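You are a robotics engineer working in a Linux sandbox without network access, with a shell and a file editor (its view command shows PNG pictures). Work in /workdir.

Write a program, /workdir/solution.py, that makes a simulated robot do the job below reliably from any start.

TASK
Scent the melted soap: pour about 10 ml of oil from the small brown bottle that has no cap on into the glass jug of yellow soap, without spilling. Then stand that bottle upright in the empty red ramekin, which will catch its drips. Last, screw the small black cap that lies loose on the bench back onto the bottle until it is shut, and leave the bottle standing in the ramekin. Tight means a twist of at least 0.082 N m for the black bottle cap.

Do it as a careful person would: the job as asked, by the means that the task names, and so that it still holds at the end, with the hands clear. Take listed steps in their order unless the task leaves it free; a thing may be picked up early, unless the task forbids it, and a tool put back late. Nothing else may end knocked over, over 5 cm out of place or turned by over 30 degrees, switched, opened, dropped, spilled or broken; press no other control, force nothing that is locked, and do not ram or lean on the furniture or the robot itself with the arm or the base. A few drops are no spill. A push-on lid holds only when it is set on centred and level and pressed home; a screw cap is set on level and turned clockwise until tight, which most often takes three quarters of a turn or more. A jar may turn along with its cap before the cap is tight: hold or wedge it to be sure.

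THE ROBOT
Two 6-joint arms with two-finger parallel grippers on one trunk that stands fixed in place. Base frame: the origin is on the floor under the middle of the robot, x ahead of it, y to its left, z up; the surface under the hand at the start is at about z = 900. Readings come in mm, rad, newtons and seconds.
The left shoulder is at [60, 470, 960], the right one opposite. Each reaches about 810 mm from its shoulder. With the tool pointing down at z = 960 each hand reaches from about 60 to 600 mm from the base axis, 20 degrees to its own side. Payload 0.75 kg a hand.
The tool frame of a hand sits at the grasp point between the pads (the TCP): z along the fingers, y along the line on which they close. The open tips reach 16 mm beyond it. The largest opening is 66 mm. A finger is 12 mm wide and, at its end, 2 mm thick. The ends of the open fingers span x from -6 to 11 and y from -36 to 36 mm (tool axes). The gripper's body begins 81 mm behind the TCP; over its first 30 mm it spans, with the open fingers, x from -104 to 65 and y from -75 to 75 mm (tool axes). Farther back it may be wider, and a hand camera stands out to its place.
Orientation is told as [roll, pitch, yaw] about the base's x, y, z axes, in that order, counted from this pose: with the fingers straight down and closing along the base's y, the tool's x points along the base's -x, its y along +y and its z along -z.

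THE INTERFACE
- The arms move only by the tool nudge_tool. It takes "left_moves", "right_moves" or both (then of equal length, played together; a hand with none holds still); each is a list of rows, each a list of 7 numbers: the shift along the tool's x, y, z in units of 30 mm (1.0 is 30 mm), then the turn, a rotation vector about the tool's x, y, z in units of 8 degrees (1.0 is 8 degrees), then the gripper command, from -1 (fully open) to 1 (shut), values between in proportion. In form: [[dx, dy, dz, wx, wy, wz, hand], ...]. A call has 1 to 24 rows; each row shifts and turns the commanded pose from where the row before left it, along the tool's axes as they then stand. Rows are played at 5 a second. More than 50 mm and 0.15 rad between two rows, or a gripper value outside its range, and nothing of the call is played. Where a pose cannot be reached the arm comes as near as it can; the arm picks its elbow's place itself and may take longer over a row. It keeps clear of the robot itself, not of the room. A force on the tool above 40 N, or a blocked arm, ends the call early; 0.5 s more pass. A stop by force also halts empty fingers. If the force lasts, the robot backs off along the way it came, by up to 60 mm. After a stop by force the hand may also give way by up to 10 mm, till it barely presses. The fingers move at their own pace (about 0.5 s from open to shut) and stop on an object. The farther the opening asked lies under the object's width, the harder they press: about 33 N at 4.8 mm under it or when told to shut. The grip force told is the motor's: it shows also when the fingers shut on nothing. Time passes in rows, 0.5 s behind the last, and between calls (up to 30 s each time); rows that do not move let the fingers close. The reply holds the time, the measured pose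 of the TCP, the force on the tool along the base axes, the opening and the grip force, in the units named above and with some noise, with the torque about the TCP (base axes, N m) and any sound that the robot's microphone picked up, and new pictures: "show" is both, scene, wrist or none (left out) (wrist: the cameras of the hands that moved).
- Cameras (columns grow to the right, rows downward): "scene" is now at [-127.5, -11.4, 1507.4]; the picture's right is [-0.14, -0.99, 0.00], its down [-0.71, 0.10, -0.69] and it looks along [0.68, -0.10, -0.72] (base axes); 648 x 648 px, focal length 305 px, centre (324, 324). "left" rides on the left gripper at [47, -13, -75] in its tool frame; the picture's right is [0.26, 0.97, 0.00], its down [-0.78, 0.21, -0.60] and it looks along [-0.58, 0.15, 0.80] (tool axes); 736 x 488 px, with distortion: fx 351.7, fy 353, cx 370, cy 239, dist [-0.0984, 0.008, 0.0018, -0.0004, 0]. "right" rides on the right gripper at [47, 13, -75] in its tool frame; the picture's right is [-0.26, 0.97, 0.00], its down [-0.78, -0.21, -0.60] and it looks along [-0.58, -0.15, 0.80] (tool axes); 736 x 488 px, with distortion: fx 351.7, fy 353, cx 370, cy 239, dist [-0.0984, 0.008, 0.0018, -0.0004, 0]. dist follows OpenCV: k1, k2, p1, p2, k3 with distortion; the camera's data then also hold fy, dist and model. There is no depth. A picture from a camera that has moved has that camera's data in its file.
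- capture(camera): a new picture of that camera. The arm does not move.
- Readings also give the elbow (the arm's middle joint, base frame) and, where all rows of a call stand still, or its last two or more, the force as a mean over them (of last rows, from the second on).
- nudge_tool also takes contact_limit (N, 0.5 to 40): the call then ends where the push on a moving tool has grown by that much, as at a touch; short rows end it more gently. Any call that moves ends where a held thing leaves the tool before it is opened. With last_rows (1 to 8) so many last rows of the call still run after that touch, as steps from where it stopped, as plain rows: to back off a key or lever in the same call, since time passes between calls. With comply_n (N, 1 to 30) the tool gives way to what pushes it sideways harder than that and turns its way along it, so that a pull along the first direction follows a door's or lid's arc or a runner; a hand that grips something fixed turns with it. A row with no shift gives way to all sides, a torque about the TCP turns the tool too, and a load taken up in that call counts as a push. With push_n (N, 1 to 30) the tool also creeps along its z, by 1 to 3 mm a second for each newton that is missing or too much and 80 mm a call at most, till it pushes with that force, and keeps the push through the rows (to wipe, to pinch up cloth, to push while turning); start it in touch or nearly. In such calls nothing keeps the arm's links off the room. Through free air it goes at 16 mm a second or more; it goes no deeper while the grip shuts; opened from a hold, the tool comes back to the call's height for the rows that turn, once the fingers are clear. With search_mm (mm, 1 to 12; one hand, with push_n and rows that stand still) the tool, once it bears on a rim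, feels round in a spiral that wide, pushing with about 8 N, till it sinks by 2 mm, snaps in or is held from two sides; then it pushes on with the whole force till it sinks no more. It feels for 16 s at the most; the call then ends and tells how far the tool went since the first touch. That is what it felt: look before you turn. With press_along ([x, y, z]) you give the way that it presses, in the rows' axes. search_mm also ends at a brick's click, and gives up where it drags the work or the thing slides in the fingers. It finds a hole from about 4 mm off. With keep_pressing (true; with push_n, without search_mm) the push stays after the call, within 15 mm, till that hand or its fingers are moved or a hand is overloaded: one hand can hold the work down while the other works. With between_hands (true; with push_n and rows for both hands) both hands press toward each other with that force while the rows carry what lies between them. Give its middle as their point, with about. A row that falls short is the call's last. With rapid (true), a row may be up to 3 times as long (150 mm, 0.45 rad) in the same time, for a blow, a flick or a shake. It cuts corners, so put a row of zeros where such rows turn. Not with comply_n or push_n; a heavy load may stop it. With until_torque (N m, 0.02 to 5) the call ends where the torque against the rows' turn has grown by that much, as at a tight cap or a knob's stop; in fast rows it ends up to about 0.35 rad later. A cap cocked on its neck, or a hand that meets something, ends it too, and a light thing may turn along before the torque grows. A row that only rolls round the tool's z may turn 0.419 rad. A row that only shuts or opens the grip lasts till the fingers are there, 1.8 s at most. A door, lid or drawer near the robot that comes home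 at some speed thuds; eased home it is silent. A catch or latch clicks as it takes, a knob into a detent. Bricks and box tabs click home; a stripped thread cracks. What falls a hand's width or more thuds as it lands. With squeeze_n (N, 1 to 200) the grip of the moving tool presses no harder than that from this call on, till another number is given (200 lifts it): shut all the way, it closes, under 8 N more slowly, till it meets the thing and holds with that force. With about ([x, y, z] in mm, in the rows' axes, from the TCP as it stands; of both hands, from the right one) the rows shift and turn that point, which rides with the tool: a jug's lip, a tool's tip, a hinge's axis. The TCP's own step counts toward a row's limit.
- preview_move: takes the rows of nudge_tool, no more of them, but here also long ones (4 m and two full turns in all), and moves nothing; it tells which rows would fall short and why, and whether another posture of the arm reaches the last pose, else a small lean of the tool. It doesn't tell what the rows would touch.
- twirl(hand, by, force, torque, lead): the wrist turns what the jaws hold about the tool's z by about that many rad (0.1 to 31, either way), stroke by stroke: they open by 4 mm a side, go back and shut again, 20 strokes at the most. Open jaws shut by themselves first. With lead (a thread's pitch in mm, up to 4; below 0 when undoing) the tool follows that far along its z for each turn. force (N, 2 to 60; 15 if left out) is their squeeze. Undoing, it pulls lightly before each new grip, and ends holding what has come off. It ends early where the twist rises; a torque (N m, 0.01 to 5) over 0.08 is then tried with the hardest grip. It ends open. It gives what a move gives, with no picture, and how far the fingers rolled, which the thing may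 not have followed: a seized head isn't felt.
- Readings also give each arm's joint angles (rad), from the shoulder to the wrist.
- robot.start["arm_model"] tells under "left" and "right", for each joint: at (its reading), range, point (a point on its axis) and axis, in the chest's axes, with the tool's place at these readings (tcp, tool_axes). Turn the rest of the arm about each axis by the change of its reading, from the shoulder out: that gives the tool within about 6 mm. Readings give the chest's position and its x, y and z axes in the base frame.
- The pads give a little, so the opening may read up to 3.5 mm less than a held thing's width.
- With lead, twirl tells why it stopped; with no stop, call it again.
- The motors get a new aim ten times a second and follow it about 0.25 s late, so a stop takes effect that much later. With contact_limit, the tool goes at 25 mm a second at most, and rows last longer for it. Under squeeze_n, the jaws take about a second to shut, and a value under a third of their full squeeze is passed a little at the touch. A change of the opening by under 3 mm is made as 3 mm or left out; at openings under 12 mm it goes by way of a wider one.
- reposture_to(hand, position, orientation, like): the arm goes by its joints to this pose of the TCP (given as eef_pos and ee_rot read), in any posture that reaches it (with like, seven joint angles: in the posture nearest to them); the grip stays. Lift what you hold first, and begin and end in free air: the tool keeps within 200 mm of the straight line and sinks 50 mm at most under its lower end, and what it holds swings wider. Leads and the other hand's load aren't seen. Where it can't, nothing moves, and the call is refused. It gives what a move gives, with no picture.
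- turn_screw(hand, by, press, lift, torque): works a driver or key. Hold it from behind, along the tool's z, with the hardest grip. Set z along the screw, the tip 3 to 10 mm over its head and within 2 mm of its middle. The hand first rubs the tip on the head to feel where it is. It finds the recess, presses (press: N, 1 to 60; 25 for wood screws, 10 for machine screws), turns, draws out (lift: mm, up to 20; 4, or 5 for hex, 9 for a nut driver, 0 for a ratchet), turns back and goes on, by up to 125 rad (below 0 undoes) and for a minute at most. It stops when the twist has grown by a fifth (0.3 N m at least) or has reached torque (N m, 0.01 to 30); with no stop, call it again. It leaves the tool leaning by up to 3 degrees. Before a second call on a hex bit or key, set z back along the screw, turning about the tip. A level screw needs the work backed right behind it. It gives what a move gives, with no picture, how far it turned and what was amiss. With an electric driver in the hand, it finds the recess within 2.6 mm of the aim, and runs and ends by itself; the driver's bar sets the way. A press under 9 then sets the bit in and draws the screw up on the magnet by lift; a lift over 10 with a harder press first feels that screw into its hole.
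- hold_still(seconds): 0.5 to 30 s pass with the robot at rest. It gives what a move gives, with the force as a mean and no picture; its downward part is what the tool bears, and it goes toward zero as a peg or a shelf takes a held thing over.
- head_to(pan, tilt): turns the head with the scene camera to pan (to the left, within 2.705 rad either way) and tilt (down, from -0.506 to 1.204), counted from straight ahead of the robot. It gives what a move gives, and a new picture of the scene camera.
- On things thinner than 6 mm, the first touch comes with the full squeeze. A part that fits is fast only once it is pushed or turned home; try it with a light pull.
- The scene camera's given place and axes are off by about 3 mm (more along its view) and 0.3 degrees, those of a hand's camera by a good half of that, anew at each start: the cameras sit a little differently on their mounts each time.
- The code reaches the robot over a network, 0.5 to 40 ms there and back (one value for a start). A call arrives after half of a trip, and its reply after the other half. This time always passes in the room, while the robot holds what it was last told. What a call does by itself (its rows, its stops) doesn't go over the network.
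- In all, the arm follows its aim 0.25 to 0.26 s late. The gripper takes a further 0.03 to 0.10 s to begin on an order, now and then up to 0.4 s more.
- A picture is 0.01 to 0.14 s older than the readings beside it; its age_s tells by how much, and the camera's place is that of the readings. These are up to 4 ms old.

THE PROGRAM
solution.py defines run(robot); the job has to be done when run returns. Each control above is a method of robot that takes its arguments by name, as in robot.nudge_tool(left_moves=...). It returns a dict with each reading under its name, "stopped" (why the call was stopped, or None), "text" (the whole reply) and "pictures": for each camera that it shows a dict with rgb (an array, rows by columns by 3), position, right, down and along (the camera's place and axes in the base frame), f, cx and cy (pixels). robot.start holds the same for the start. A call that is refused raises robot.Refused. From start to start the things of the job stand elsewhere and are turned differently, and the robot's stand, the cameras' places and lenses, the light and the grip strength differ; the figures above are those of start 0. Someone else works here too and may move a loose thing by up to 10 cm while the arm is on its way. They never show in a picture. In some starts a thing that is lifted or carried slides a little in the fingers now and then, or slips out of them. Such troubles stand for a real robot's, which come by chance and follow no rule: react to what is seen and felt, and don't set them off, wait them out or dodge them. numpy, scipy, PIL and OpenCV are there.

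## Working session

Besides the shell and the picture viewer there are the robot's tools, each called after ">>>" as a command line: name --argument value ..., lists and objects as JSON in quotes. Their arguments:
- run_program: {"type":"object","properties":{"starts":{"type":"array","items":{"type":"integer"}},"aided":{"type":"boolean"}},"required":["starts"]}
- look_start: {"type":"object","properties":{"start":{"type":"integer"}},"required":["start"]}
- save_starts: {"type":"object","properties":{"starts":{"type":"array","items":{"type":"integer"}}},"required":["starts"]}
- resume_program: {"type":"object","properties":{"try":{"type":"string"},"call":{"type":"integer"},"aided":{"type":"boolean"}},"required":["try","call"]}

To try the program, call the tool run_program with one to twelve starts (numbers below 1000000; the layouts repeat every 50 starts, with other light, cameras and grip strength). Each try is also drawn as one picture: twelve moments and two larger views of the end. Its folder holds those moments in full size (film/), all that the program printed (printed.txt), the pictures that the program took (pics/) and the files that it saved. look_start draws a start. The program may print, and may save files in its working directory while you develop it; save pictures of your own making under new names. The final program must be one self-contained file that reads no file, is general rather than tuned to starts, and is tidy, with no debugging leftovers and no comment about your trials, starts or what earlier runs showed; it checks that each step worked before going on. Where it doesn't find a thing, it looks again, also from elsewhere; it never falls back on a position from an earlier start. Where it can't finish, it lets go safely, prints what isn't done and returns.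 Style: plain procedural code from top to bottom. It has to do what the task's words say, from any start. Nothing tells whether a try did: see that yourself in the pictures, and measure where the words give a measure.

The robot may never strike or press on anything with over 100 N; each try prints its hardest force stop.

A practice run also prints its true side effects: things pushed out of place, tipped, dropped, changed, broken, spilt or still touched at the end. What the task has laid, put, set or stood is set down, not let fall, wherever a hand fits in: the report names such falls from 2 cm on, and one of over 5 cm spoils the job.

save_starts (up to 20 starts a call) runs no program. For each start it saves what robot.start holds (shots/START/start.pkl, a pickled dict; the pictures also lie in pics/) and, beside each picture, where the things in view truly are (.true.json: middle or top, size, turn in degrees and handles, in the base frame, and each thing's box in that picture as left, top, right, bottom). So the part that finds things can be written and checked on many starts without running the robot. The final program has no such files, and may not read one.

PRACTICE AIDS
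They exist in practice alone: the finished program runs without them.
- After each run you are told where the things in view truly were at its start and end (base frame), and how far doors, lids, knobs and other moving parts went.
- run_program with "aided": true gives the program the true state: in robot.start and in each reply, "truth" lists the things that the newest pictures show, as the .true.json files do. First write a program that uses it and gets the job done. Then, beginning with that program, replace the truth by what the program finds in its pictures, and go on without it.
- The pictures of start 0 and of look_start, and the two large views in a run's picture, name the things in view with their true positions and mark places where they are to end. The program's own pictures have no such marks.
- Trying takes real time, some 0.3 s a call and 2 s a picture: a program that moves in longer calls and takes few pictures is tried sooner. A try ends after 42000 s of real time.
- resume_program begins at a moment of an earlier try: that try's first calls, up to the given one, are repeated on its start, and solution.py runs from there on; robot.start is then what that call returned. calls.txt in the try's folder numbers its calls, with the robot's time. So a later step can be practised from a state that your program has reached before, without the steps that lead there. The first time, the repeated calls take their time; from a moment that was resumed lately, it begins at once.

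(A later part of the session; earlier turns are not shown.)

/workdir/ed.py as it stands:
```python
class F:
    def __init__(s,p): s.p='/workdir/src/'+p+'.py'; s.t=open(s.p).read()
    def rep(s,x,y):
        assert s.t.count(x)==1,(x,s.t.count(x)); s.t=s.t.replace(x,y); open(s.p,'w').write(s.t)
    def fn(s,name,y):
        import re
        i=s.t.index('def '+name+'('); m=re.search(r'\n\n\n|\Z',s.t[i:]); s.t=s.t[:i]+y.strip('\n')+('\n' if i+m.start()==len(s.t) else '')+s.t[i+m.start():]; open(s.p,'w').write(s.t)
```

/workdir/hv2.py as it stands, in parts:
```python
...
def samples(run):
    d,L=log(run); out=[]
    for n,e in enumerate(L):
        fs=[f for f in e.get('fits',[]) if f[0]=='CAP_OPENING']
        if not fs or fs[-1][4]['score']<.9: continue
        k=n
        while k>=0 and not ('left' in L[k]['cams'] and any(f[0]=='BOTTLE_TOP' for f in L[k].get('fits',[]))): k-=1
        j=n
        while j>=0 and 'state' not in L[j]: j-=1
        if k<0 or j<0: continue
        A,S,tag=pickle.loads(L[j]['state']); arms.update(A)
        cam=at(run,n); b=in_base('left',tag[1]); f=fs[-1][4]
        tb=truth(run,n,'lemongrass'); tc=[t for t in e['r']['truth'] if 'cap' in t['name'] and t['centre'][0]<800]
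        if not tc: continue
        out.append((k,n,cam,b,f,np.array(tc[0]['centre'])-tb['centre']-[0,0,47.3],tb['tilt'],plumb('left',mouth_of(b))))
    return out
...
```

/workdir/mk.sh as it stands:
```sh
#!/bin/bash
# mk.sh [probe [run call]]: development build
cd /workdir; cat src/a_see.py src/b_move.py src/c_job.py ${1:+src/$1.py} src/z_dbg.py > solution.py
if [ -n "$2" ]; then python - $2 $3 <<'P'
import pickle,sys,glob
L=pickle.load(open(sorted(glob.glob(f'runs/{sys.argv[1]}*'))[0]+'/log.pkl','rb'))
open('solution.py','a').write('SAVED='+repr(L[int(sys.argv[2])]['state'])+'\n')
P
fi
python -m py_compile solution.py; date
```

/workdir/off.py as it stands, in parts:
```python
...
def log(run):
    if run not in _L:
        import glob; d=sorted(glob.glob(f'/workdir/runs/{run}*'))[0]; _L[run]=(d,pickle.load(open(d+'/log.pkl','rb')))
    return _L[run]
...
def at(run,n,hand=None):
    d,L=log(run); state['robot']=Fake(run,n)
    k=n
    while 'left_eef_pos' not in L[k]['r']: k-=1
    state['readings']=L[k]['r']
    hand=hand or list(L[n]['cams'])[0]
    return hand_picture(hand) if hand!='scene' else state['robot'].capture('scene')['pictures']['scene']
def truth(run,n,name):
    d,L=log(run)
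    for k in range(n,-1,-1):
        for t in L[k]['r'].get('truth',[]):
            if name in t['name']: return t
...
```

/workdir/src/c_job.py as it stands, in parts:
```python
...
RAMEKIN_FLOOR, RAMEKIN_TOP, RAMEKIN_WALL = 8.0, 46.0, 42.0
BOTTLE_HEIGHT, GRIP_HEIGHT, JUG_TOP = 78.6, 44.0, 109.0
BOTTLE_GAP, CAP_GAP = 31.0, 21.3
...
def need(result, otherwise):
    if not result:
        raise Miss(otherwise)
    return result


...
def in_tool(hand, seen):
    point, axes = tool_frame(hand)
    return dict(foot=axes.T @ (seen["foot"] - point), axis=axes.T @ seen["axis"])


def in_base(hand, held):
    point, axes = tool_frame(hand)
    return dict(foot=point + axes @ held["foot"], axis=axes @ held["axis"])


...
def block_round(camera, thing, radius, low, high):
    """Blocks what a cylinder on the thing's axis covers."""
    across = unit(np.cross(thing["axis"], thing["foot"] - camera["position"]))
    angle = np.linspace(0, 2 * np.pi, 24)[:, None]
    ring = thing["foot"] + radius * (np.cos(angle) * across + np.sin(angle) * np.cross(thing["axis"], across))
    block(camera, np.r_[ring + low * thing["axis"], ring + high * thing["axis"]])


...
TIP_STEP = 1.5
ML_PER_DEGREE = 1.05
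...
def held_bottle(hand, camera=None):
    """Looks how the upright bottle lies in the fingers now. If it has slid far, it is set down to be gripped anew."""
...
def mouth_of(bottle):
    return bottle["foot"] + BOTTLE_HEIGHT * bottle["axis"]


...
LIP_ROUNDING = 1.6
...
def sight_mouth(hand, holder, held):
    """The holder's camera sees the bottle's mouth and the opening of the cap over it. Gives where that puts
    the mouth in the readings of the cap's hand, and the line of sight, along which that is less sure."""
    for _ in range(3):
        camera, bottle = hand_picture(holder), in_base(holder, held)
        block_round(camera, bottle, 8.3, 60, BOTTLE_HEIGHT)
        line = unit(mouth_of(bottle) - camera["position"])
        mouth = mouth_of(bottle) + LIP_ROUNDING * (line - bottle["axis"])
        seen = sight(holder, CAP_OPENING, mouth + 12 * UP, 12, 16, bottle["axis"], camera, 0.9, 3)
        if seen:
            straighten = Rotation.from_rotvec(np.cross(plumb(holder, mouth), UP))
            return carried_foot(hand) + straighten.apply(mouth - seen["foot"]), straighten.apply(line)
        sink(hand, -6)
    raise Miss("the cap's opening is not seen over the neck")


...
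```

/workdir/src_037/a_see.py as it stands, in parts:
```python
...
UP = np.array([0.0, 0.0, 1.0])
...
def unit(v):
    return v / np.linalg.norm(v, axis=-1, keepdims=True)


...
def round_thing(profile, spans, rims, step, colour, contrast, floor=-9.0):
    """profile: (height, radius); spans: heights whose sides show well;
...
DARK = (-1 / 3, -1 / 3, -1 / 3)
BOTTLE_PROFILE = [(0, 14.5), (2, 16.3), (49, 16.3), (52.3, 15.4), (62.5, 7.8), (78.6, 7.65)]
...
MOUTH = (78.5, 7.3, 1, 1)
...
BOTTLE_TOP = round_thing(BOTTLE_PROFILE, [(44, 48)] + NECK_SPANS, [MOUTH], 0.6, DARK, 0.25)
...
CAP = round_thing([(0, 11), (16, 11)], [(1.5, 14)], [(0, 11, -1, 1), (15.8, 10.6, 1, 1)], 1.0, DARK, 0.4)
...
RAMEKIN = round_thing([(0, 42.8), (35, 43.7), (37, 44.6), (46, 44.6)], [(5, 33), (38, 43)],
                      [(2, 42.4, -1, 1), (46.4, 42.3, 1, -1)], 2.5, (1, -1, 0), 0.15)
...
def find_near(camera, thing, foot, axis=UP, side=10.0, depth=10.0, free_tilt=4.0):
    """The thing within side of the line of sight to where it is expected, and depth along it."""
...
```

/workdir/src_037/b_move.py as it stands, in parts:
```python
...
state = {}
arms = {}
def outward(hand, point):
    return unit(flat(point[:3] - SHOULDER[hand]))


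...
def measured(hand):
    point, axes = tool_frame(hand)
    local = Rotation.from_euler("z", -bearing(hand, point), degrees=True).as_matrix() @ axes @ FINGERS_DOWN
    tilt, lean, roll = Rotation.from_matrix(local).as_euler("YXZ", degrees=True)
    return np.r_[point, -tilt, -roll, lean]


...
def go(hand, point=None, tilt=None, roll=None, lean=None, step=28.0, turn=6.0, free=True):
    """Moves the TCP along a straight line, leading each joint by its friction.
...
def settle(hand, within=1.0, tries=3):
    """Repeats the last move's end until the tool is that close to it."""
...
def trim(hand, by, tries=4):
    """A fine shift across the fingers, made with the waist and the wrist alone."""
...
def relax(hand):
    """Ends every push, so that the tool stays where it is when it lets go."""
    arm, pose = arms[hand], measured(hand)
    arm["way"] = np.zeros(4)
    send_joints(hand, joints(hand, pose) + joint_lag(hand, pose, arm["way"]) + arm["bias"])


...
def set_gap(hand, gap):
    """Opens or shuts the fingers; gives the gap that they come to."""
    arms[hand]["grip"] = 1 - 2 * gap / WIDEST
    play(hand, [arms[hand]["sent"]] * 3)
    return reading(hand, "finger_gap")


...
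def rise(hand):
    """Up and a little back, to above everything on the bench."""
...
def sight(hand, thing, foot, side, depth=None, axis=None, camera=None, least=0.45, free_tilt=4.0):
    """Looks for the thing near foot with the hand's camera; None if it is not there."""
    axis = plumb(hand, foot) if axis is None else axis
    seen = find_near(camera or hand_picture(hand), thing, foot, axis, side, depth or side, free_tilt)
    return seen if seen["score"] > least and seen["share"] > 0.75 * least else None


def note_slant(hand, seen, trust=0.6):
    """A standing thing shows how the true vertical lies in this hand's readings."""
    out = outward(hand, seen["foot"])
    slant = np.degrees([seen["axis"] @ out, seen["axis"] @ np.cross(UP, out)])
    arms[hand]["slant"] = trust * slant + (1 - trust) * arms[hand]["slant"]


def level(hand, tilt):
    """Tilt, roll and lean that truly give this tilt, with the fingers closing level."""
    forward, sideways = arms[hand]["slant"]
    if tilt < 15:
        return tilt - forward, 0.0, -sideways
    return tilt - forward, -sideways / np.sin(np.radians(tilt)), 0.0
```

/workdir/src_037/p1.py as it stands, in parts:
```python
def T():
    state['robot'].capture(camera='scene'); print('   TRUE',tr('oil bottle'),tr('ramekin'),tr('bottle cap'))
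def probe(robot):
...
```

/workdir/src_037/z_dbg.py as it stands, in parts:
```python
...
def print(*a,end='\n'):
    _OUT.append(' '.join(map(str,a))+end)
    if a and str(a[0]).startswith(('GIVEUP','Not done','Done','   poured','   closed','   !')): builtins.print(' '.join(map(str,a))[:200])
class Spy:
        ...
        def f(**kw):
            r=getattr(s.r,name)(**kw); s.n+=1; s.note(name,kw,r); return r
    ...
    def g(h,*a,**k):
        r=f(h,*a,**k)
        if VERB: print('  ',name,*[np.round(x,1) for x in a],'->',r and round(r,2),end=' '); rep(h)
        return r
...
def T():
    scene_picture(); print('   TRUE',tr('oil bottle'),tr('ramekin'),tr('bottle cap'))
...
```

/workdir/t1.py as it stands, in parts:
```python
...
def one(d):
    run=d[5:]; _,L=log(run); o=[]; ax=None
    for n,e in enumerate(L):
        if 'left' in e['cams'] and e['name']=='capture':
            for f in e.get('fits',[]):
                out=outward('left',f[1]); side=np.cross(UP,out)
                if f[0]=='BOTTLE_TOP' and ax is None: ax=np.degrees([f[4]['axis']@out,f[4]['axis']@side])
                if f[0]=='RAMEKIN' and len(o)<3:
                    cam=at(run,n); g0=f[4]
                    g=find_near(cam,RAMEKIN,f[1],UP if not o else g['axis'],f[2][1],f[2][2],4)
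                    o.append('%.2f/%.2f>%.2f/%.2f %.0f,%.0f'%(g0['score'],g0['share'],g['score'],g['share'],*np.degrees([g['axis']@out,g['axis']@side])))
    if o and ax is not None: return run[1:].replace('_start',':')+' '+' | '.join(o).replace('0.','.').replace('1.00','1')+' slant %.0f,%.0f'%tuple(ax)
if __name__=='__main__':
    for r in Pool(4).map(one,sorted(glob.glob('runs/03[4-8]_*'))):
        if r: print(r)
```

View /workdir/m.png

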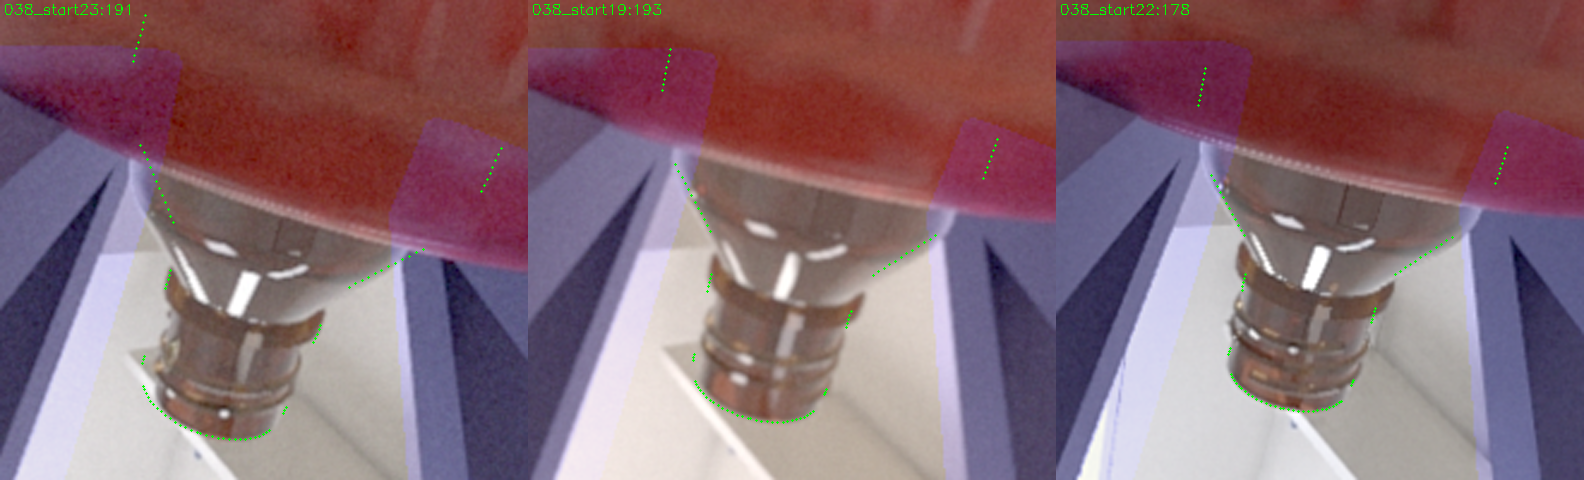

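```bash
cd /workdir && cat > t2.py <<'E'
from off import *
import glob
def model(r,a,b,spans,step=0.6):
    prof=BOTTLE_PROFILE[:-1]+[(a-1,7.8),(a-0.9,r),(b+0.9,r),(b+1,7.8),BOTTLE_PROFILE[-1]]
    return round_thing(prof,spans+[(a,b)],[MOUTH],step,DARK,0.25)
D=[]
for d in sorted(glob.glob('runs/03[4-8]_*')):
    run=d[5:]; _,L=log(run)
    N=[n for n,e in enumerate(L) if any(f[0]=='CAP_OPENING' and f[4]['score']>.9 for f in e.get('fits',[]))]
    if not N: continue
    K=[n for n,e in enumerate(L[:N[0]]) if 'left' in e['cams'] and any(f[0]=='BOTTLE_TOP' for f in e.get('fits',[]))][-3:]
    cams=[]
    for k in K: cams.append((at(run,k),state['readings'],L[k]['fits'][-1][4]))
    H=[]
    for n in N[:2]:
        if n>N[0]+8: break
        cam=at(run,n); T=L[n]['r']['truth']
        tb=[t for t in T if 'lemongrass' in t['name'] and 'cap' not in t['name']]; tc=[t for t in T if 'bottle cap' in t['name'] and t['centre'][0]<600]
        if tb and tc: H.append((cam['position'],state['readings'],L[n]['fits'][-1][4],np.array(tc[0]['centre'])-tb[0]['centre']-[0,0,47.3]))
    D.append((run,cams,H))
def ev(thing,show=False):
    E=[];S=[];M=[]
    for run,cams,H in D:
        f3=cams[0][2]; state['readings']=cams[1][1]
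        f4=find_near(cams[1][0],thing,f3['foot'],f3['axis'],8,8,4); held=in_tool('left',f4)
        state['readings']=cams[2][1]; was=in_base('left',held)
        f5=find_near(cams[2][0],thing,was['foot'],was['axis'],4,4,4); held=in_tool('left',f5); e=[]
        out=outward('left',f3['foot']); M.append([(f4['foot']-f3['foot'])@out,f4['foot'][2]-f3['foot'][2]]); S.append([f4['score'],f4['share'],f5['score'],f5['share']])
        for pos,r,seen,tr in H:
            state['readings']=r; b=in_base('left',held); line=unit(mouth_of(b)-pos); mouth=mouth_of(b)+LIP_ROUNDING*(line-b['axis'])
            R=Rotation.from_rotvec(np.cross(f3['axis'],UP)); err=R.apply(mouth-seen['foot'])+tr; l=R.apply(line); ac=unit(np.cross(UP,l))
            e.append([err@l,err@ac,err@np.cross(l,ac)])
        if e: E.append(np.mean(e,0))
        if show: print(run[1:].replace('_start',':'),np.mean(e,0),np.round(S[-1],2).tolist())
    E=np.array(E); return f'mean {E.mean(0)} sd {E.std(0).round(2).tolist()} max {np.abs(E-E.mean(0)).max(0)} sc {np.mean(S,0).round(2).tolist()} min {np.min(S,0).round(2).tolist()} drift {np.mean(M,0)} {np.std(M,0)}'
if __name__=='__main__':
    print('old',ev(BOTTLE_TOP))
    for r in (8.8,9.2,9.6):
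        for a,b in ((63,65),(64,66)):
            for sp in ([(54,60.5)],[(54,60.5),(76.5,77.3)]):
                print(r,a,len(sp),ev(model(r,a,b,sp)))
E
python t2.py
```

```text
old mean [ 0.5 -0.3 -0.2] sd [2.39, 0.59, 0.48] max [6.9 1.2 1.4] sc [0.83, 0.68, 0.98, 0.85] min [0.77, 0.57, 0.9, 0.73] drift [-2.3 -2. ] [2.1 1.3]
8.8 63 1 mean [-2.9 -0.3 -0.6] sd [0.99, 0.57, 0.44] max [3.2 1.1 1.3] sc [0.96, 0.88, 0.95, 0.92] min [0.9, 0.77, 0.9, 0.84] drift [-8.9 -5.2] [0.8 0.7]
8.8 63 2 mean [-2.7 -0.3 -0.6] sd [1.21, 0.57, 0.44] max [3.5 1.2 1.3] sc [0.96, 0.86, 0.95, 0.91] min [0.88, 0.73, 0.86, 0.81] drift [-8.7 -5. ] [0.9 0.7]
8.8 64 1 mean [-2.5 -0.3 -0.5] sd [1.02, 0.57, 0.44] max [3.1 1.1 1.3] sc [0.98, 0.89, 0.96, 0.93] min [0.94, 0.77, 0.84, 0.84] drift [-8.2 -4.9] [0.9 0.8]
8.8 64 2 mean [-2.3 -0.3 -0.5] sd [1.02, 0.57, 0.44] max [3.1 1.3 1.3] sc [0.98, 0.86, 0.96, 0.91] min [0.94, 0.74, 0.84, 0.83] drift [-7.9 -4.7] [1.1 0.9]
9.2 63 1 mean [ 1.2 -0.3 -0.2] sd [1.04, 0.58, 0.44] max [3.  1.2 1.3] sc [0.97, 0.91, 0.96, 0.93] min [0.92, 0.84, 0.9, 0.82] drift [-4.1 -2.8] [0.9 0.8]
9.2 63 2 mean [ 1.4 -0.3 -0.2] sd [0.98, 0.58, 0.44] max [2.6 1.4 1.3] sc [0.97, 0.88, 0.96, 0.92] min [0.92, 0.8, 0.86, 0.82] drift [-4.  -2.7] [0.9 0.7]
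9.2 64 1 mean [ 2.  -0.3 -0.2] sd [1.08, 0.59, 0.44] max [3.1 1.3 1.3] sc [0.98, 0.9, 0.97, 0.93] min [0.95, 0.82, 0.85, 0.85] drift [-3.1 -2.3] [1.  0.8]
9.2 64 2 mean [ 2.1 -0.3 -0.2] sd [1.04, 0.58, 0.45] max [2.7 1.4 1.3] sc [0.98, 0.89, 0.97, 0.91] min [0.95, 0.83, 0.86, 0.8] drift [-2.9 -2.2] [1.  0.8]
9.6 63 1 mean [ 5.6 -0.3  0.1] sd [1.01, 0.58, 0.44] max [2.8 1.3 1.3] sc [0.97, 0.88, 0.96, 0.9] min [0.93, 0.8, 0.84, 0.81] drift [ 0.9 -0.3] [1.  0.9]
9.6 63 2 mean [ 5.3 -0.4  0.1] sd [1.26, 0.56, 0.45] max [2.9 1.2 1.3] sc [0.97, 0.88, 0.97, 0.89] min [0.93, 0.82, 0.85, 0.75] drift [ 0.8 -0.3] [1.2 1. ]
9.6 64 1 mean [ 5.3 -0.3  0.1] sd [1.9, 0.62, 0.47] max [7.4 1.5 1.3] sc [0.99, 0.84, 0.97, 0.86] min [0.95, 0.71, 0.84, 0.72] drift [ 0.7 -0.3] [1.6 1.3]
9.6 64 2 mean [ 5.3 -0.4  0.1] sd [1.91, 0.55, 0.47] max [5.  1.2 1.3] sc [0.98, 0.84, 0.97, 0.85] min [0.9, 0.76, 0.85, 0.7] drift [ 0.7 -0.4] [1.9 1.4]
```

```bash
cd /workdir && cat > t3.py <<'E'
exec(open('t2.py').read().replace("H.append((cam['position'],state['readings'],L[n]['fits'][-1][4],","g=L[n]['fits'][-1][4]; H.append((cam['position'],state['readings'],find_near(cam,OP,g['foot']+4*unit(g['foot']-cam['position']),g['axis'],2,2,3),").replace("D=[]","D=[]; R_=8.85; OP=round_thing([(0, R_), (1, R_)], [(0, 0.1)], [(0, R_, 0, 1)], 0.6, DARK, 0.12, -0.24)").split("if __name__")[0])
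NECK=round_thing(BOTTLE_PROFILE[:-1]+[(62.6,9.5),(66.4,9.5)],[(54,60.5),(63.3,65.3)],[MOUTH],0.6,DARK,0.25)
print(ev(NECK,True))
E
python t3.py
```

```text
34:0 [-0.3 -1.6  0. ] [0.99, 0.88, 1.0, 0.87]
34:3 [-0.9 -0.2 -0.1] [0.98, 0.91, 1.0, 0.93]
34:4 [ 0.6 -0.3 -0.4] [0.97, 0.97, 0.97, 0.94]
34:43 [ 0.6 -0.6 -0.1] [0.99, 0.91, 0.98, 0.87]
34:5 [-0.  -0.7 -0. ] [0.99, 0.83, 0.97, 0.94]
36:0 [-1.9 -0.1 -1.1] [1.0, 0.88, 1.0, 0.9]
36:12 [-0.6  0.5 -0.2] [0.93, 0.82, 0.95, 0.9]
36:2 [ 0.5 -1.3  0.4] [0.96, 0.88, 0.93, 0.94]
36:43 [ 1.2 -0.  -0.2] [0.96, 0.89, 0.91, 0.84]
36:7 [ 0.1 -0.3  0.3] [0.98, 0.92, 0.97, 0.97]
36:8 [ 1.2 -0.3 -0.3] [0.98, 0.88, 0.96, 0.91]
37:14 [ 0.5  0.3 -0.8] [0.98, 0.85, 0.98, 0.86]
37:15 [ 1.5  0.4 -0.9] [0.97, 0.92, 0.98, 0.92]
37:16 [ 0.5 -0.1 -0.1] [0.99, 0.92, 0.99, 0.94]
37:32 [ 0.6  0.2 -0.6] [0.95, 0.88, 0.93, 0.92]
37:8 [ 0.1 -0.5 -0. ] [0.98, 0.91, 0.98, 0.94]
37:9 [ 0.3 -0.6  0.3] [0.96, 0.94, 0.96, 0.97]
38:17 [ 0.   0.6 -0.3] [0.97, 0.89, 0.99, 0.94]
38:18 [-12.6  -0.8  -1.5] [0.98, 0.89, 0.89, 0.73]
38:19 [-1.5 -1.2 -0.3] [0.99, 0.89, 1.0, 0.82]
38:20 [-0.6 -1.4  1.2] [1.0, 0.86, 0.98, 0.95]
38:21 [ 0.  -0.8 -0.5] [1.0, 0.91, 0.98, 0.95]
38:22 [-1.2  0.  -0.4] [0.99, 0.88, 0.98, 0.93]
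38:23 [-0.   0.3 -0.5] [0.96, 0.86, 1.0, 0.87]
38:24 [-0.1 -0.  -0.9] [0.99, 0.83, 0.99, 0.84]
38:26 [ 0.5 -0.6 -0.7] [1.0, 0.94, 1.0, 0.94]
38:38 [ 0.3 -0.2 -0.6] [0.96, 0.94, 0.94, 0.87]
mean [-0.4 -0.3 -0.3] sd [2.51, 0.58, 0.51] max [12.2  1.3  1.5] sc [0.98, 0.89, 0.97, 0.9] min [0.93, 0.82, 0.89, 0.73] drift [-0.1 -0.8] [0.9 0.8]
```

```bash
cd /workdir && sed -i "s/was\['axis'\],4,4,4)/was['axis'],10,8,4)/" t2.py && python t3.py | tail -1 && python - <<'E'
from ed import F
a=F('a_see')
a.rep('''BOTTLE_FROM_ABOVE =''','''NECK_FROM_BELOW = round_thing(BOTTLE_PROFILE[:-1] + [(62.6, 9.5), (66.4, 9.5)], [(54, 60.5), (63.3, 65.3)],
                              [MOUTH], 0.6, DARK, 0.25)
BOTTLE_FROM_ABOVE =''')
a.rep('''[(0, 8.5), (1, 8.5)], [(0, 0.1)], [(0, 8.5, 0, 1)]''','''[(0, 8.85), (1, 8.85)], [(0, 0.1)], [(0, 8.85, 0, 1)]''')
c=F('c_job')
c.fn('steady_bottle','''
def steady_bottle(hand, place):
    """Grips the bottle just over the ramekin's rim, with the hand nearly level. Gives its pose in the tool."""
    out = outward(hand, place)
    foot = place + arms[hand]["offset"] + RAMEKIN_FLOOR * UP
    set_gap(hand, 54)
    go(hand, foot - 120 * out + 150 * UP, *level(hand, 55))
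    go(hand, foot - 90 * out + 90 * UP)
    seen = need(sight(hand, BOTTLE_TOP, foot, 36, 24, least=0.6), "the bottle is not seen standing in the ramekin")
    for back, height, tilt, thing, side in ((60, 68, 70, BOTTLE_TOP, 28), (27, 58, 80, BOTTLE_TOP, 16),
                                            (9, 53, 80, NECK_FROM_BELOW, 8)):
        note_slant(hand, seen)
        go(hand, seen["foot"] + height * seen["axis"] - back * out, *level(hand, tilt), step=12)
        seen = need(sight(hand, thing, seen["foot"], side, least=0.55), "the bottle was lost from sight")
    trim(hand, seen["foot"] + 51.5 * seen["axis"] - back * out - measured(hand)[:3], 3)
    need(abs(set_gap(hand, 0) - BOTTLE_GAP) < 2.5, "the fingers did not shut on the standing bottle")
    seen = sight(hand, NECK_FROM_BELOW, seen["foot"], 12, 8, seen["axis"], least=0.6)
    return in_tool(hand, need(seen, "the bottle's neck is not seen"))
''')
c.rep('''seen = need(sight(hand, RAMEKIN, foot, 44, 32, free_tilt=2), "the ramekin is not where it was seen")''','''seen = need(sight(hand, RAMEKIN, foot, 44, 32), "the ramekin is not where it was seen")''')
c.rep('''    for back, height, side in ((50, 42, 14), (14, 21, 8), (7, -1, None)):
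''','''    for back, height, side in ((50, 42, 20), (14, 21, 10), (7, -1, None)):
        note_slant(hand, seen, 0.8)
''')
c.rep('''height * UP, step=12, free=height > 0)''','''height * UP, *level(hand, tilt), step=12, free=height > 0)''')
c.rep('''            seen = need(sight(hand, RAMEKIN, seen["foot"], side, least=0.4, free_tilt=2),
                        "the ramekin was lost from sight")''','''            seen = need(sight(hand, RAMEKIN, seen["foot"], side), "the ramekin was lost from sight")''')
c.rep('((56, 72, 16), (24, 52, 8), (3, GRIP_HEIGHT, 6))','((56, 72, 24), (24, 52, 12), (3, GRIP_HEIGHT, 6))')
c.rep('((36, 12), (22, 6), (12, 4))','((36, 16), (22, 8), (12, 4))')
c.rep('step=side + 2)','step=distance / 2.4)')
c.rep('''            settle(hand)
        seen = need(sight(hand, CAP,''','''            settle(hand)
            relax(hand)
        seen = need(sight(hand, CAP,''')
c.rep('''mouth + 12 * UP, 12, 16, bottle["axis"], camera, 0.9, 3)''','''mouth + 12 * UP, 14, 24, bottle["axis"], camera, 0.9, 3)''')
E
cat > t4.py <<'E'
# wider searches give the same fits?
from off import *
import glob
from multiprocessing import Pool
W={('BOTTLE_TOP',12):28,('BOTTLE_TOP',10):16,('BOTTLE',16):24,('BOTTLE',8):12,('CAP',12):16,('CAP',6):8,('CAP_OPENING',12):14}
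def one(d):
    run=d[5:]; _,L=log(run); o=[]
    for n,e in enumerate(L):
        for name,foot,a,k,f in e.get('fits',[]):
            if (name,a[1]) in W and 'scene' not in e['cams'] and a[3]<5:
                s=W[name,a[1]]; cam=at(run,n)
                if name=='CAP_OPENING': block_round(cam,dict(foot=foot-12*UP-78.6*a[0],axis=a[0]),8.3,60,BOTTLE_HEIGHT+1)
                g=find_near(cam,globals()[name],foot,a[0],s,24 if name=='CAP_OPENING' else s,a[3]); dd=np.linalg.norm(g['foot']-f['foot'])
                if dd>(6 if name=='CAP_OPENING' else 2) or g['score']<(.95 if name=='CAP_OPENING' else .75): o.append(f"{run} {n} {name} {f['score']:.2f}/{f['share']:.2f} > {g['score']:.2f}/{g['share']:.2f} d={dd:.1f}")
    return o
if __name__=='__main__':
    for r in Pool(2).map(one,sorted(glob.glob('runs/03[4-8]_*'))):
        for x in r: print(x)
E
python t4.py
```

```text
mean [ 0.1 -0.3 -0.3] sd [0.81, 0.58, 0.46] max [2.2 1.3 1.4] sc [0.98, 0.89, 0.98, 0.91] min [0.93, 0.82, 0.92, 0.82] drift [-0.1 -0.8] [0.9 0.8]
034_start43 121 BOTTLE_TOP 0.77/0.76 > 0.86/0.77 d=2.3
036_start7 179 CAP_OPENING 0.97/1.00 > 0.89/1.00 d=5.4
036_start7 181 CAP_OPENING 0.89/0.28 > 0.86/0.70 d=10.2
038_start20 159 BOTTLE_TOP 0.91/0.93 > 0.92/0.92 d=2.1
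038_start23 239 CAP_OPENING 0.71/0.91 > 0.95/0.96 d=1.6
038_start23 241 CAP_OPENING 0.71/1.00 > 0.95/0.89 d=2.8
038_start24 135 BOTTLE_TOP 0.96/0.86 > 0.96/0.84 d=8.3
038_start25 158 BOTTLE_TOP 0.22/0.09 > 0.98/0.86 d=9.4
038_start25 169 BOTTLE_TOP 0.20/0.32 > 1.00/0.93 d=23.2
038_start25 180 BOTTLE_TOP 0.34/0.23 > 1.00/0.87 d=14.8
038_start25 191 BOTTLE_TOP 0.38/0.35 > 0.95/0.84 d=27.4
```

```bash
cd /workdir && cat > t5.py <<'E'
from off import *
import glob
from multiprocessing import Pool
def one(d):
    run=d[5:]; _,L=log(run)
    N=[n for n,e in enumerate(L) if any(f[0]=='CAP_OPENING' for f in e.get('fits',[]))]
    if not N: return
    K=[n for n,e in enumerate(L[:N[0]]) if 'left' in e['cams'] and any(f[0]=='BOTTLE_TOP' for f in e.get('fits',[]))][-5:]
    o=[]
    for things in ((BOTTLE_TOP,BOTTLE_TOP),(BOTTLE_TOP,NECK_FROM_BELOW),(NECK_FROM_BELOW,NECK_FROM_BELOW)):
        f=L[K[0]]['fits'][-1][4]; ax=f['axis']; r=[]; out=outward('left',f['foot']); s=np.cross(UP,out); a0=ax
        for k,t,side in zip(K[1:4],things+(NECK_FROM_BELOW,),(28,16,8)):
            g=find_near(at(run,k),t,f['foot'],ax,side,side,4); dd=g['foot']-f['foot']; f=g; ax=unit(.6*g['axis']+.4*ax)
            r.append([g['score'],g['share'],dd@out,dd[2],*np.degrees([(g['axis']-a0)@out,(g['axis']-a0)@s])])
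        o.append(r)
    return o
if __name__=='__main__':
    R=np.array([r for r in Pool(2).map(one,sorted(glob.glob('runs/03[4-8]_*'))) if r]); np.set_printoptions(precision=2)
    for v in range(3):
        for k in range(3): print(v,k,'min',R[:,v,k,:2].min(0),'mean',R[:,v,k].mean(0),'sd',R[:,v,k,2:].std(0))
E
python t5.py
```

```text
0 0 min [0.91 0.75] mean [ 0.98  0.89 -5.74  1.49  0.01  0.17] sd [4.51 1.02 0.19 1.28]
0 1 min [0.85 0.77] mean [ 0.94  0.89  0.73 -0.24 -1.99 -0.56] sd [2.66 1.03 0.55 1.27]
0 2 min [0.93 0.8 ] mean [ 0.97  0.89 -0.97 -1.01 -2.49 -0.77] sd [0.9  0.86 0.79 1.55]
1 0 min [0.91 0.75] mean [ 0.98  0.89 -5.74  1.49  0.01  0.17] sd [4.51 1.02 0.19 1.28]
1 1 min [0.91 0.83] mean [ 0.97  0.93 -3.5  -1.99 -1.16 -1.07] sd [3.42 1.43 0.33 1.37]
1 2 min [0.92 0.73] mean [ 0.97  0.87  2.42  0.43 -2.15 -0.95] sd [2.04 1.18 0.73 1.66]
2 0 min [0.93 0.62] mean [ 0.99  0.87 -7.84  1.17  0.57 -0.1 ] sd [10.02  2.27  0.21  1.47]
2 1 min [0.9  0.62] mean [ 0.97  0.91 -0.42 -0.95 -0.81 -1.05] sd [6.39 3.8  0.45 1.32]
2 2 min [0.91 0.65] mean [ 0.97  0.86  1.66  0.23 -1.75 -1.04] sd [4.28 1.44 1.08 1.66]
```

```bash
cd /workdir && python - <<'E'
from ed import F
c=F('c_job')
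c.rep('''def held_bottle(hand, camera=None):
    """Looks how the upright bottle lies in the fingers now. If it has slid far, it is set down to be gripped anew."""''','''def held_bottle(hand, slack, camera=None):
    """Looks how the upright bottle lies in the fingers now.
    If it has slid by more than slack, it is set down to be gripped anew."""''')
c.rep('GRIP_HEIGHT + 8 or','GRIP_HEIGHT + slack or')
c.rep('''    rise(hand)
    held_bottle(hand)
''','''    rise(hand)
    held_bottle(hand, 8)
''')
c.rep('''step=16)
    held_bottle(hand)
''','''step=16)
    held_bottle(hand, 8)
''')
c.rep('''    held_bottle(hand)
''','''    held_bottle(hand, 13)
''')
c.rep('held_bottle(hand, camera))','held_bottle(hand, 18, camera))')
E
cat src/p9.py; ./mk.sh p9; for s in 20 26 17 18 25; do echo $s $(grep stir runs/038_start$s/out.txt | awk '{printf "%s:%s ",$3,$4}'); done
```

```text
_pp=pouring_pose
def pouring_pose(hand,jug): return _pp(hand,free_spot(hand,560,45))
def probe(robot):
    begin(robot); locate('ramekin'); locate('loose cap'); persist(pour)
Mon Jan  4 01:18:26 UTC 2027
20 72.1:0.0 73.5:-0.008 75.2:-0.008 76.7:-0.001 78.2:0.001 79.6:0.053 80.7:0.257 82.7:0.004 83.9:0.247 86.0:0.726 86.9:0.004 87.7:0.082
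26 72.3:0.007 73.5:0.012 75.3:0.007 76.5:0.007 78.0:0.008 79.6:0.006 81.1:0.082 82.6:0.007 84.2:0.29 85.6:0.467 87.0:0.407 88.7:0.227 89.9:0.254
17 72.0:0.002 73.0:0.006 74.4:-0.007 76.1:-0.002 77.4:-0.004 79.0:-0.003 80.8:0.008 82.1:0.061 83.5:0.138 85.4:0.318 86.5:0.504 88.4:0.655 89.5:0.554 91.1:0.368
18 72.0:0.006 73.5:0.005 75.0:0.003 76.4:0.005 78.3:0.005 79.3:0.004 81.1:0.245 82.6:0.324 84.1:0.715 85.6:0.341 87.2:0.462 88.5:0.198 90.2:0.127
25 72.1:-0.002 73.4:-0.005 75.2:-0.0 76.7:0.006 78.1:0.005 79.6:0.073 81.2:0.008 82.8:0.344 83.9:0.028 85.5:0.397 87.1:0.345 88.9:0.453
```

>>> run_program --starts '[20,26,18,25,17]' --aided true

```text
start 20: the program ran to its end; ended at 65 s after 90 calls; force stops 0; side effects: spilled 11 ml or g; lemongrass oil is still touched; something was spilt; picture: runs/039_start20/film.png
truly, at the start (base frame, mm): lemongrass oil bottle middle [344.0, -92.0, 939.0], turned -106.0 degrees; glass measuring jug middle [642.0, -72.0, 954.0], turned 105.0 degrees; ramekin middle [392.0, 130.0, 923.0], turned 97.0 degrees; kitchen scale tare button middle [554.0, 329.0, 919.0], slid to -0.0 (shut 0.0, open 2.0); black bottle cap middle [519.0, -180.0, 908.0], turned -91.0 degrees; microwave time dial middle [649.0, 619.0, 1046.0], turned to 0.0 degrees (shut 0.0, open 330.0); kitchen scale middle [641.0, 382.0, 909.0], turned -91.0 degrees; soap mould middle [570.0, -326.0, 914.0], turned -91.0 degrees; microwave start button middle [658.0, 596.0, 946.0], slid to -0.0 (shut 0.0, open 2.0); microwave stop button middle [659.0, 640.0, 946.0], slid to -0.0 (shut 0.0, open 2.0)
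truly, at the end (base frame, mm): lemongrass oil bottle middle [392.0, -33.0, 1071.0], turned -99.0 degrees; glass measuring jug middle [642.0, -72.0, 954.0], turned 105.0 degrees; ramekin middle [392.0, 130.0, 923.0], turned 97.0 degrees; black bottle cap middle [519.0, -180.0, 908.0], turned -91.0 degrees; stirring spoon middle [673.0, -54.0, 965.0], turned 167.0 degrees; kitchen scale tare button middle [554.0, 329.0, 919.0], slid to -0.0 (shut 0.0, open 2.0); soap mould middle [570.0, -326.0, 914.0], turned -91.0 degrees; microwave time dial middle [649.0, 619.0, 1046.0], turned to 0.0 degrees (shut 0.0, open 330.0); small dish middle [737.0, 108.0, 916.0], turned -91.0 degrees; kitchen scale middle [641.0, 382.0, 909.0], turned -91.0 degrees; microwave start button middle [658.0, 596.0, 946.0], slid to -0.0 (shut 0.0, open 2.0); soap mould middle [670.0, -329.0, 914.0], turned -91.0 degrees; teaspoon middle [678.0, 221.0, 907.0], turned 4.0 degrees; microwave stop button middle [659.0, 640.0, 946.0], slid to -0.0 (shut 0.0, open 2.0)
truly, parts that move: kitchen scale tare button slides from 0 (shut) to 2 (open) mm: -0 at the start, -0 to -0 on the way, -0 at the end; microwave time dial turns from 0 (shut) to 330 (open) degrees: 0 at the start, 0 to 0 on the way, 0 at the end; microwave start button slides from 0 (shut) to 2 (open) mm: -0 at the start, -0 to -0 on the way, -0 at the end; microwave stop button slides from 0 (shut) to 2 (open) mm: -0 at the start, -0 to -0 on the way, -0 at the end
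   poured 84.0 7 93.0 58.0 oil bottle@86 [ 407.  -12. 1061.] y177 t91 z1037

start 26: the program ran to its end; ended at 60 s after 77 calls; force stops 0; side effects: spilled 7 ml or g; lemongrass oil is still touched; something was spilt; picture: runs/039_start26/film.png
truly, at the start (base frame, mm): lemongrass oil bottle middle [341.0, -118.0, 939.0], turned -96.0 degrees; glass measuring jug middle [645.0, -163.0, 954.0], turned 108.0 degrees; ramekin middle [452.0, 118.0, 923.0], turned 69.0 degrees; microwave time dial middle [614.0, 527.0, 1046.0], turned to 0.0 degrees (shut 0.0, open 330.0); microwave start button middle [624.0, 505.0, 946.0], slid to -0.0 (shut 0.0, open 2.0); microwave stop button middle [623.0, 549.0, 946.0], slid to -0.0 (shut 0.0, open 2.0); black bottle cap middle [529.0, -278.0, 908.0], turned -88.0 degrees; kitchen scale middle [620.0, 290.0, 909.0], turned -88.0 degrees
truly, at the end (base frame, mm): lemongrass oil bottle middle [402.0, -30.0, 1065.0], turned -96.0 degrees; glass measuring jug middle [645.0, -163.0, 954.0], turned 108.0 degrees; ramekin middle [452.0, 118.0, 923.0], turned 69.0 degrees; stirring spoon middle [675.0, -143.0, 965.0], turned 170.0 degrees; black bottle cap middle [529.0, -278.0, 908.0], turned -88.0 degrees; kitchen scale tare button middle [535.0, 233.0, 919.0], slid to -0.0 (shut 0.0, open 2.0); microwave time dial middle [614.0, 527.0, 1046.0], turned to 0.0 degrees (shut 0.0, open 330.0); small dish middle [731.0, 22.0, 916.0], turned -88.0 degrees; teaspoon middle [665.0, 132.0, 907.0], turned 7.0 degrees; microwave start button middle [624.0, 505.0, 946.0], slid to -0.0 (shut 0.0, open 2.0); microwave stop button middle [623.0, 549.0, 946.0], slid to -0.0 (shut 0.0, open 2.0); kitchen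 scale middle [620.0, 290.0, 909.0], turned -88.0 degrees
truly, parts that move: microwave time dial turns from 0 (shut) to 330 (open) degrees: 0 at the start, 0 to 0 on the way, 0 at the end; microwave start button slides from 0 (shut) to 2 (open) mm: -0 at the start, -0 to -0 on the way, -0 at the end; microwave stop button slides from 0 (shut) to 2 (open) mm: -0 at the start, -0 to -0 on the way, -0 at the end; kitchen scale tare button slides from 0 (shut) to 2 (open) mm: -0 at the start, -0 to -0 on the way, -0 at the end
   poured 79.5 6 88.5 59.0 oil bottle@73 [ 417.   -2. 1068.] y176 t87 z1047

start 18: the program ran to its end; ended at 66 s after 87 calls; force stops 0; side effects: spilled 12 ml or g; lemongrass oil is still touched; something was spilt; picture: runs/039_start18/film.png
truly, at the start (base frame, mm): lemongrass oil bottle middle [534.0, -79.0, 939.0], turned 61.0 degrees; glass measuring jug middle [662.0, -220.0, 954.0], turned 100.0 degrees; ramekin middle [439.0, -32.0, 923.0], turned 22.0 degrees; black bottle cap middle [530.0, -317.0, 908.0], turned -97.0 degrees; microwave time dial middle [734.0, 467.0, 1046.0], turned to 0.0 degrees (shut 0.0, open 330.0)
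truly, at the end (base frame, mm): lemongrass oil bottle middle [492.0, -117.0, 1077.0], turned 69.0 degrees; glass measuring jug middle [662.0, -220.0, 954.0], turned 100.0 degrees; ramekin middle [439.0, -32.0, 923.0], turned 22.0 degrees; stirring spoon middle [695.0, -205.0, 965.0], turned 161.0 degrees; black bottle cap middle [530.0, -317.0, 908.0], turned -97.0 degrees; small dish middle [774.0, -50.0, 916.0], turned -97.0 degrees; teaspoon middle [725.0, 68.0, 907.0], turned -2.0 degrees; kitchen scale tare button middle [612.0, 187.0, 919.0], slid to -0.0 (shut 0.0, open 2.0); soap mould middle [568.0, -467.0, 914.0], turned -97.0 degrees; wooden spatula middle [881.0, -196.0, 906.0], turned -95.0 degrees; kitchen scale middle [704.0, 232.0, 909.0], turned -97.0 degrees; microwave time dial middle [734.0, 467.0, 1046.0], turned to 0.0 degrees (shut 0.0, open 330.0)
truly, parts that move: microwave time dial turns from 0 (shut) to 330 (open) degrees: 0 at the start, 0 to 0 on the way, 0 at the end; kitchen scale tare button slides from 0 (shut) to 2 (open) mm: -0 at the start, -0 to -0 on the way, -0 at the end
   poured 82.5 6 91.4 60.0 oil bottle@83 [ 511. -100. 1064.] y-13 t92 z1042

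start 25: the program ran to its end; ended at 31 s after 25 calls; force stops 0; side effects: lemongrass oil tipped; spilled 10 ml or g; something was spilt; picture: runs/039_start25/film.png
truly, at the start (base frame, mm): lemongrass oil bottle middle [457.0, -192.0, 939.0], turned -100.0 degrees; glass measuring jug middle [677.0, -133.0, 954.0], turned 106.0 degrees; ramekin middle [463.0, 121.0, 923.0], turned 82.0 degrees; microwave time dial middle [681.0, 557.0, 1046.0], turned to 0.0 degrees (shut 0.0, open 330.0); black bottle cap middle [554.0, -242.0, 908.0], turned -91.0 degrees; microwave start button middle [689.0, 535.0, 946.0], slid to -0.0 (shut 0.0, open 2.0)
truly, at the end (base frame, mm): lemongrass oil bottle middle [403.0, -268.0, 916.0], turned 136.0 degrees; glass measuring jug middle [677.0, -133.0, 954.0], turned 106.0 degrees; ramekin middle [463.0, 121.0, 923.0], turned 82.0 degrees; soap mould middle [605.0, -513.0, 914.0], turned -91.0 degrees; soap mould middle [607.0, -388.0, 914.0], turned -91.0 degrees; microwave time dial middle [681.0, 557.0, 1046.0], turned to 0.0 degrees (shut 0.0, open 330.0); black bottle cap middle [554.0, -242.0, 908.0], turned -91.0 degrees; microwave start button middle [689.0, 535.0, 946.0], slid to -0.0 (shut 0.0, open 2.0)
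truly, parts that move: microwave time dial turns from 0 (shut) to 330 (open) degrees: 0 at the start, 0 to 0 on the way, 0 at the end; microwave start button slides from 0 (shut) to 2 (open) mm: -0 at the start, -0 to -0 on the way, -0 at the end; spray button slides from 0 (shut) to 6 (open) mm: -0 at the start, -0 to -0 on the way, -0 at the end
   !16 ['stopped in row 5 (right hand): the held thing left the tool; the commanded pose is now the measured one']
   !miss pour stopped in row 5 (right hand): the held thing left the tool; the commanded pose is now the measured one
GIVEUP the open bottle is not seen standing anywhere on the bench

start 17: the program ran to its end; ended at 61 s after 78 calls; force stops 0; side effects: spilled 9 ml or g; lemongrass oil is still touched; something was spilt; picture: runs/039_start17/film.png
truly, at the start (base frame, mm): lemongrass oil bottle middle [494.0, -130.0, 939.0], turned 61.0 degrees; glass measuring jug middle [672.0, -104.0, 954.0], turned 100.0 degrees; ramekin middle [463.0, 198.0, 923.0], turned -156.0 degrees; soap mould middle [564.0, -475.0, 914.0], turned -96.0 degrees; soap mould middle [578.0, -351.0, 914.0], turned -96.0 degrees; black bottle cap middle [540.0, -201.0, 908.0], turned -96.0 degrees; soap mould middle [664.0, -486.0, 914.0], turned -96.0 degrees
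truly, at the end (base frame, mm): lemongrass oil bottle middle [429.0, -61.0, 1071.0], turned 79.0 degrees; glass measuring jug middle [672.0, -104.0, 954.0], turned 100.0 degrees; ramekin middle [463.0, 198.0, 923.0], turned -156.0 degrees; black bottle cap middle [540.0, -201.0, 908.0], turned -96.0 degrees; stirring spoon middle [704.0, -89.0, 965.0], turned 162.0 degrees; soap mould middle [578.0, -351.0, 914.0], turned -96.0 degrees; small dish middle [783.0, 67.0, 916.0], turned -96.0 degrees; soap mould middle [678.0, -362.0, 914.0], turned -96.0 degrees; kitchen scale tare button middle [620.0, 303.0, 919.0], slid to -0.0 (shut 0.0, open 2.0); teaspoon middle [734.0, 185.0, 907.0], turned -1.0 degrees
truly, parts that move: spray button slides from 0 (shut) to 6 (open) mm: -0 at the start, -0 to -0 on the way, -0 at the end; kitchen scale tare button slides from 0 (shut) to 2 (open) mm: -0 at the start, -0 to -0 on the way, -0 at the end
   poured 79.5 7 88.3 59.0 oil bottle@74 [ 446.  -39. 1063.] y-4 t90 z1042
```

```bash
cd /workdir && cat > t6.py <<'E'
from off import *
import glob,re
R=[]
for d in sorted(glob.glob('runs/0[2-9]*_*')):
    try: t=open(d+'/out.txt').read()
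    except: continue
    S=np.array([m for m in re.findall(r'stir (\d+) (\S+) (\S+)\n',t)],float)
    if len(S)<9 or 'poured' not in t or np.any(np.diff(S[:,1])<-1): continue
    run=d[5:]; _,L=log(run)
    tt=[truth(run,int(n),'lemongrass') for n in S[:,0]]
    if tt[0] is None: continue
    off=np.mean([x['tilt'] for x in tt]-S[:,1]); T=S[:,1]+off; R.append((run,T,S[:,2],off))
    print(run[1:].replace('_start',':').ljust(6),'%4.1f'%off,' '*int(round((T[0]-68)/1.5))+''.join('.' if v<.045 else str(min(9,int(v*10))) for v in S[:,2]),T[S[:,2]>.045][:3])
pickle.dump(R,open('stirs.pkl','wb'))
def est(name,f):
    v=np.array([f(T,s) for _,T,s,_ in R]); print(name,v.mean().round(1),v.std().round(2),(v.min()-v.mean()).round(1),(v.max()-v.mean()).round(1))
for k in range(4): est(f'wet{k}',lambda T,s:T[s>.045][k])
for a,b in ((0,3),(0,4),(1,4),(0,5),(1,5)): est(f'mean{a}{b}',lambda T,s:T[s>.045][a:b].mean())
for th in (.1,.2): est(f'first>{th}',lambda T,s:T[s>th][0]); est(f'mean3>{th}',lambda T,s:T[s>th][:3].mean())
print('offset sd',np.std([r[3] for r in R]))
E
python t6.py
```

```text
34:0   -1.0   .......00 [81.1 82.8]
35:12   1.2    0....1113221 [80.8 82.2 83.7]
35:3   -1.6  ........11.21231 [82.2 83.8 86.9]
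35:5   -0.8   .........2134223 [84.3 85.7 87.1]
35:57  -3.0  .........1012114 [82.6 84.1 85.5]
35:6    0.2    .......1.223.23.0 [82.7 85.6 87.1]
36:0   -0.9   .......1443343 [81.  82.7 84.4]
36:12   0.9    .....0135144 [80.3 82.  83.5]
36:2    0.5    ......0.33304 [81.6 84.9 86. ]
36:43  -0.4    ......1030423 [81.1 83.8 85. ]
36:7   -5.2 .........0033167 [82.1 83.3 84.7]
36:9   -0.3    ......1423331 [80.9 82.4 83.7]
37:14  -2.1  ........2053653 [81.6 83.  84.4]
37:15   0.1    ......3236422 [81.3 82.7 84.3]
37:16  -0.4   .......1244431 [82.2 83.7 85.1]
37:32  -0.0    ......1.26436 [80.8 83.8 85.3]
37:8    0.4    .....0.26734 [79.9 82.7 84.5]
37:9   -0.7   ......334.545 [80.3 82.  83.3]
38:17   0.8    .......0135653 [82.9 84.3 86.2]
38:18   1.1    ......2373411 [82.2 83.7 85.2]
38:19  -1.4   ........2354314 [82.5 83.8 85.3]
38:20  -1.5   .....02.27.0 [78.1 79.2 82.4]
38:21  -0.7   .......1352374 [81.8 83.1 84.6]
38:22  -0.4   .......5144325 [81.9 83.4 84.9]
38:23   0.6    ......01.4612 [81.3 82.9 85.5]
38:24  -1.3   .......1.13335 [81.2 84.4 85.7]
38:25   0.1    .....0.3.334 [79.7 82.9 85.6]
38:26  -2.6  ......0.24422 [78.5 81.6 83. ]
38:38  -1.4  ........0359232 [82.3 84.  85.2]
39:17   1.3    .....0212133 [80.4 82.2 83.5]
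39:18   0.2    .......22131.3 [82.6 84.2 85.7]
39:20  -1.4   ........0223342 [82.5 83.7 85.4]
39:26  -0.8   .....0.20563 [78.7 81.7 83. ]
wet0 81.3 1.32 -3.2 3.0
wet1 83.2 1.22 -4.0 2.5Traceback (most recent call last):
  File "/workdir/t6.py", line 17, in <module>
    for k in range(4): est(f'wet{k}',lambda T,s:T[s>.045][k])
                       ~~~^^^^^^^^^^^^^^^^^^^^^^^^^^^^^^^^^^^
  File "/workdir/t6.py", line 16, in est
    v=np.array([f(T,s) for _,T,s,_ in R]); print(name,v.mean().round(1),v.std().round(2),(v.min()-v.mean()).round(1),(v.max()-v.mean()).round(1))
                ~^^^^^
  File "/workdir/t6.py", line 17, in <lambda>
    for k in range(4): est(f'wet{k}',lambda T,s:T[s>.045][k])
                                                ~~~~~~~~~^^^
IndexError: index 2 is out of bounds for axis 0 with size 2
```

```bash
cd /workdir && sed -i "s/runs\/0\[2-9\]\*_\*/runs\/03[5-9]_*/" t6.py && python t6.py | tail -14
```

```text
wet0 81.3 1.34 -3.2 3.0
wet1 83.2 1.24 -4.1 2.5
wet2 84.9 1.17 -2.5 2.2
wet3 86.4 1.14 -2.0 2.7
mean03 83.1 1.18 -3.3 2.6
mean04 84.0 1.15 -2.9 2.6
mean14 84.8 1.15 -2.8 2.5
mean05 84.8 1.15 -2.7 2.5
mean15 85.6 1.15 -2.6 2.6
first>0.1 82.2 1.24 -3.0 2.7
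mean3>0.1 84.0 1.15 -2.2 2.2
first>0.2 83.4 1.87 -4.2 3.7
mean3>0.2 85.3 1.89 -3.5 4.0
offset sd 1.3543684374984346
```

```bash
cd /workdir && python - <<'E'
from ed import F
c=F('c_job')
c.rep('TIP_STEP = 1.5','TIP_STEP = 1.4')
c.rep('(tilt - wet[0] + TIP_STEP / 2) * ML_PER_DEGREE','(tilt - wet[2] + 3 * TIP_STEP) * ML_PER_DEGREE')
c.rep('''    """Tips the bottle in small steps till drops fall, then on by the angle that lets out the dose.
    A drop counts only if more of them follow."""''','''    """Tips the bottle in small steps till three of them have let drops fall, whatever its filling,
    then on by the angle that lets out the rest of the dose. A drop counts only if more of them follow."""''')
E
./mk.sh
```

```text
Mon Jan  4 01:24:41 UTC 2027
```

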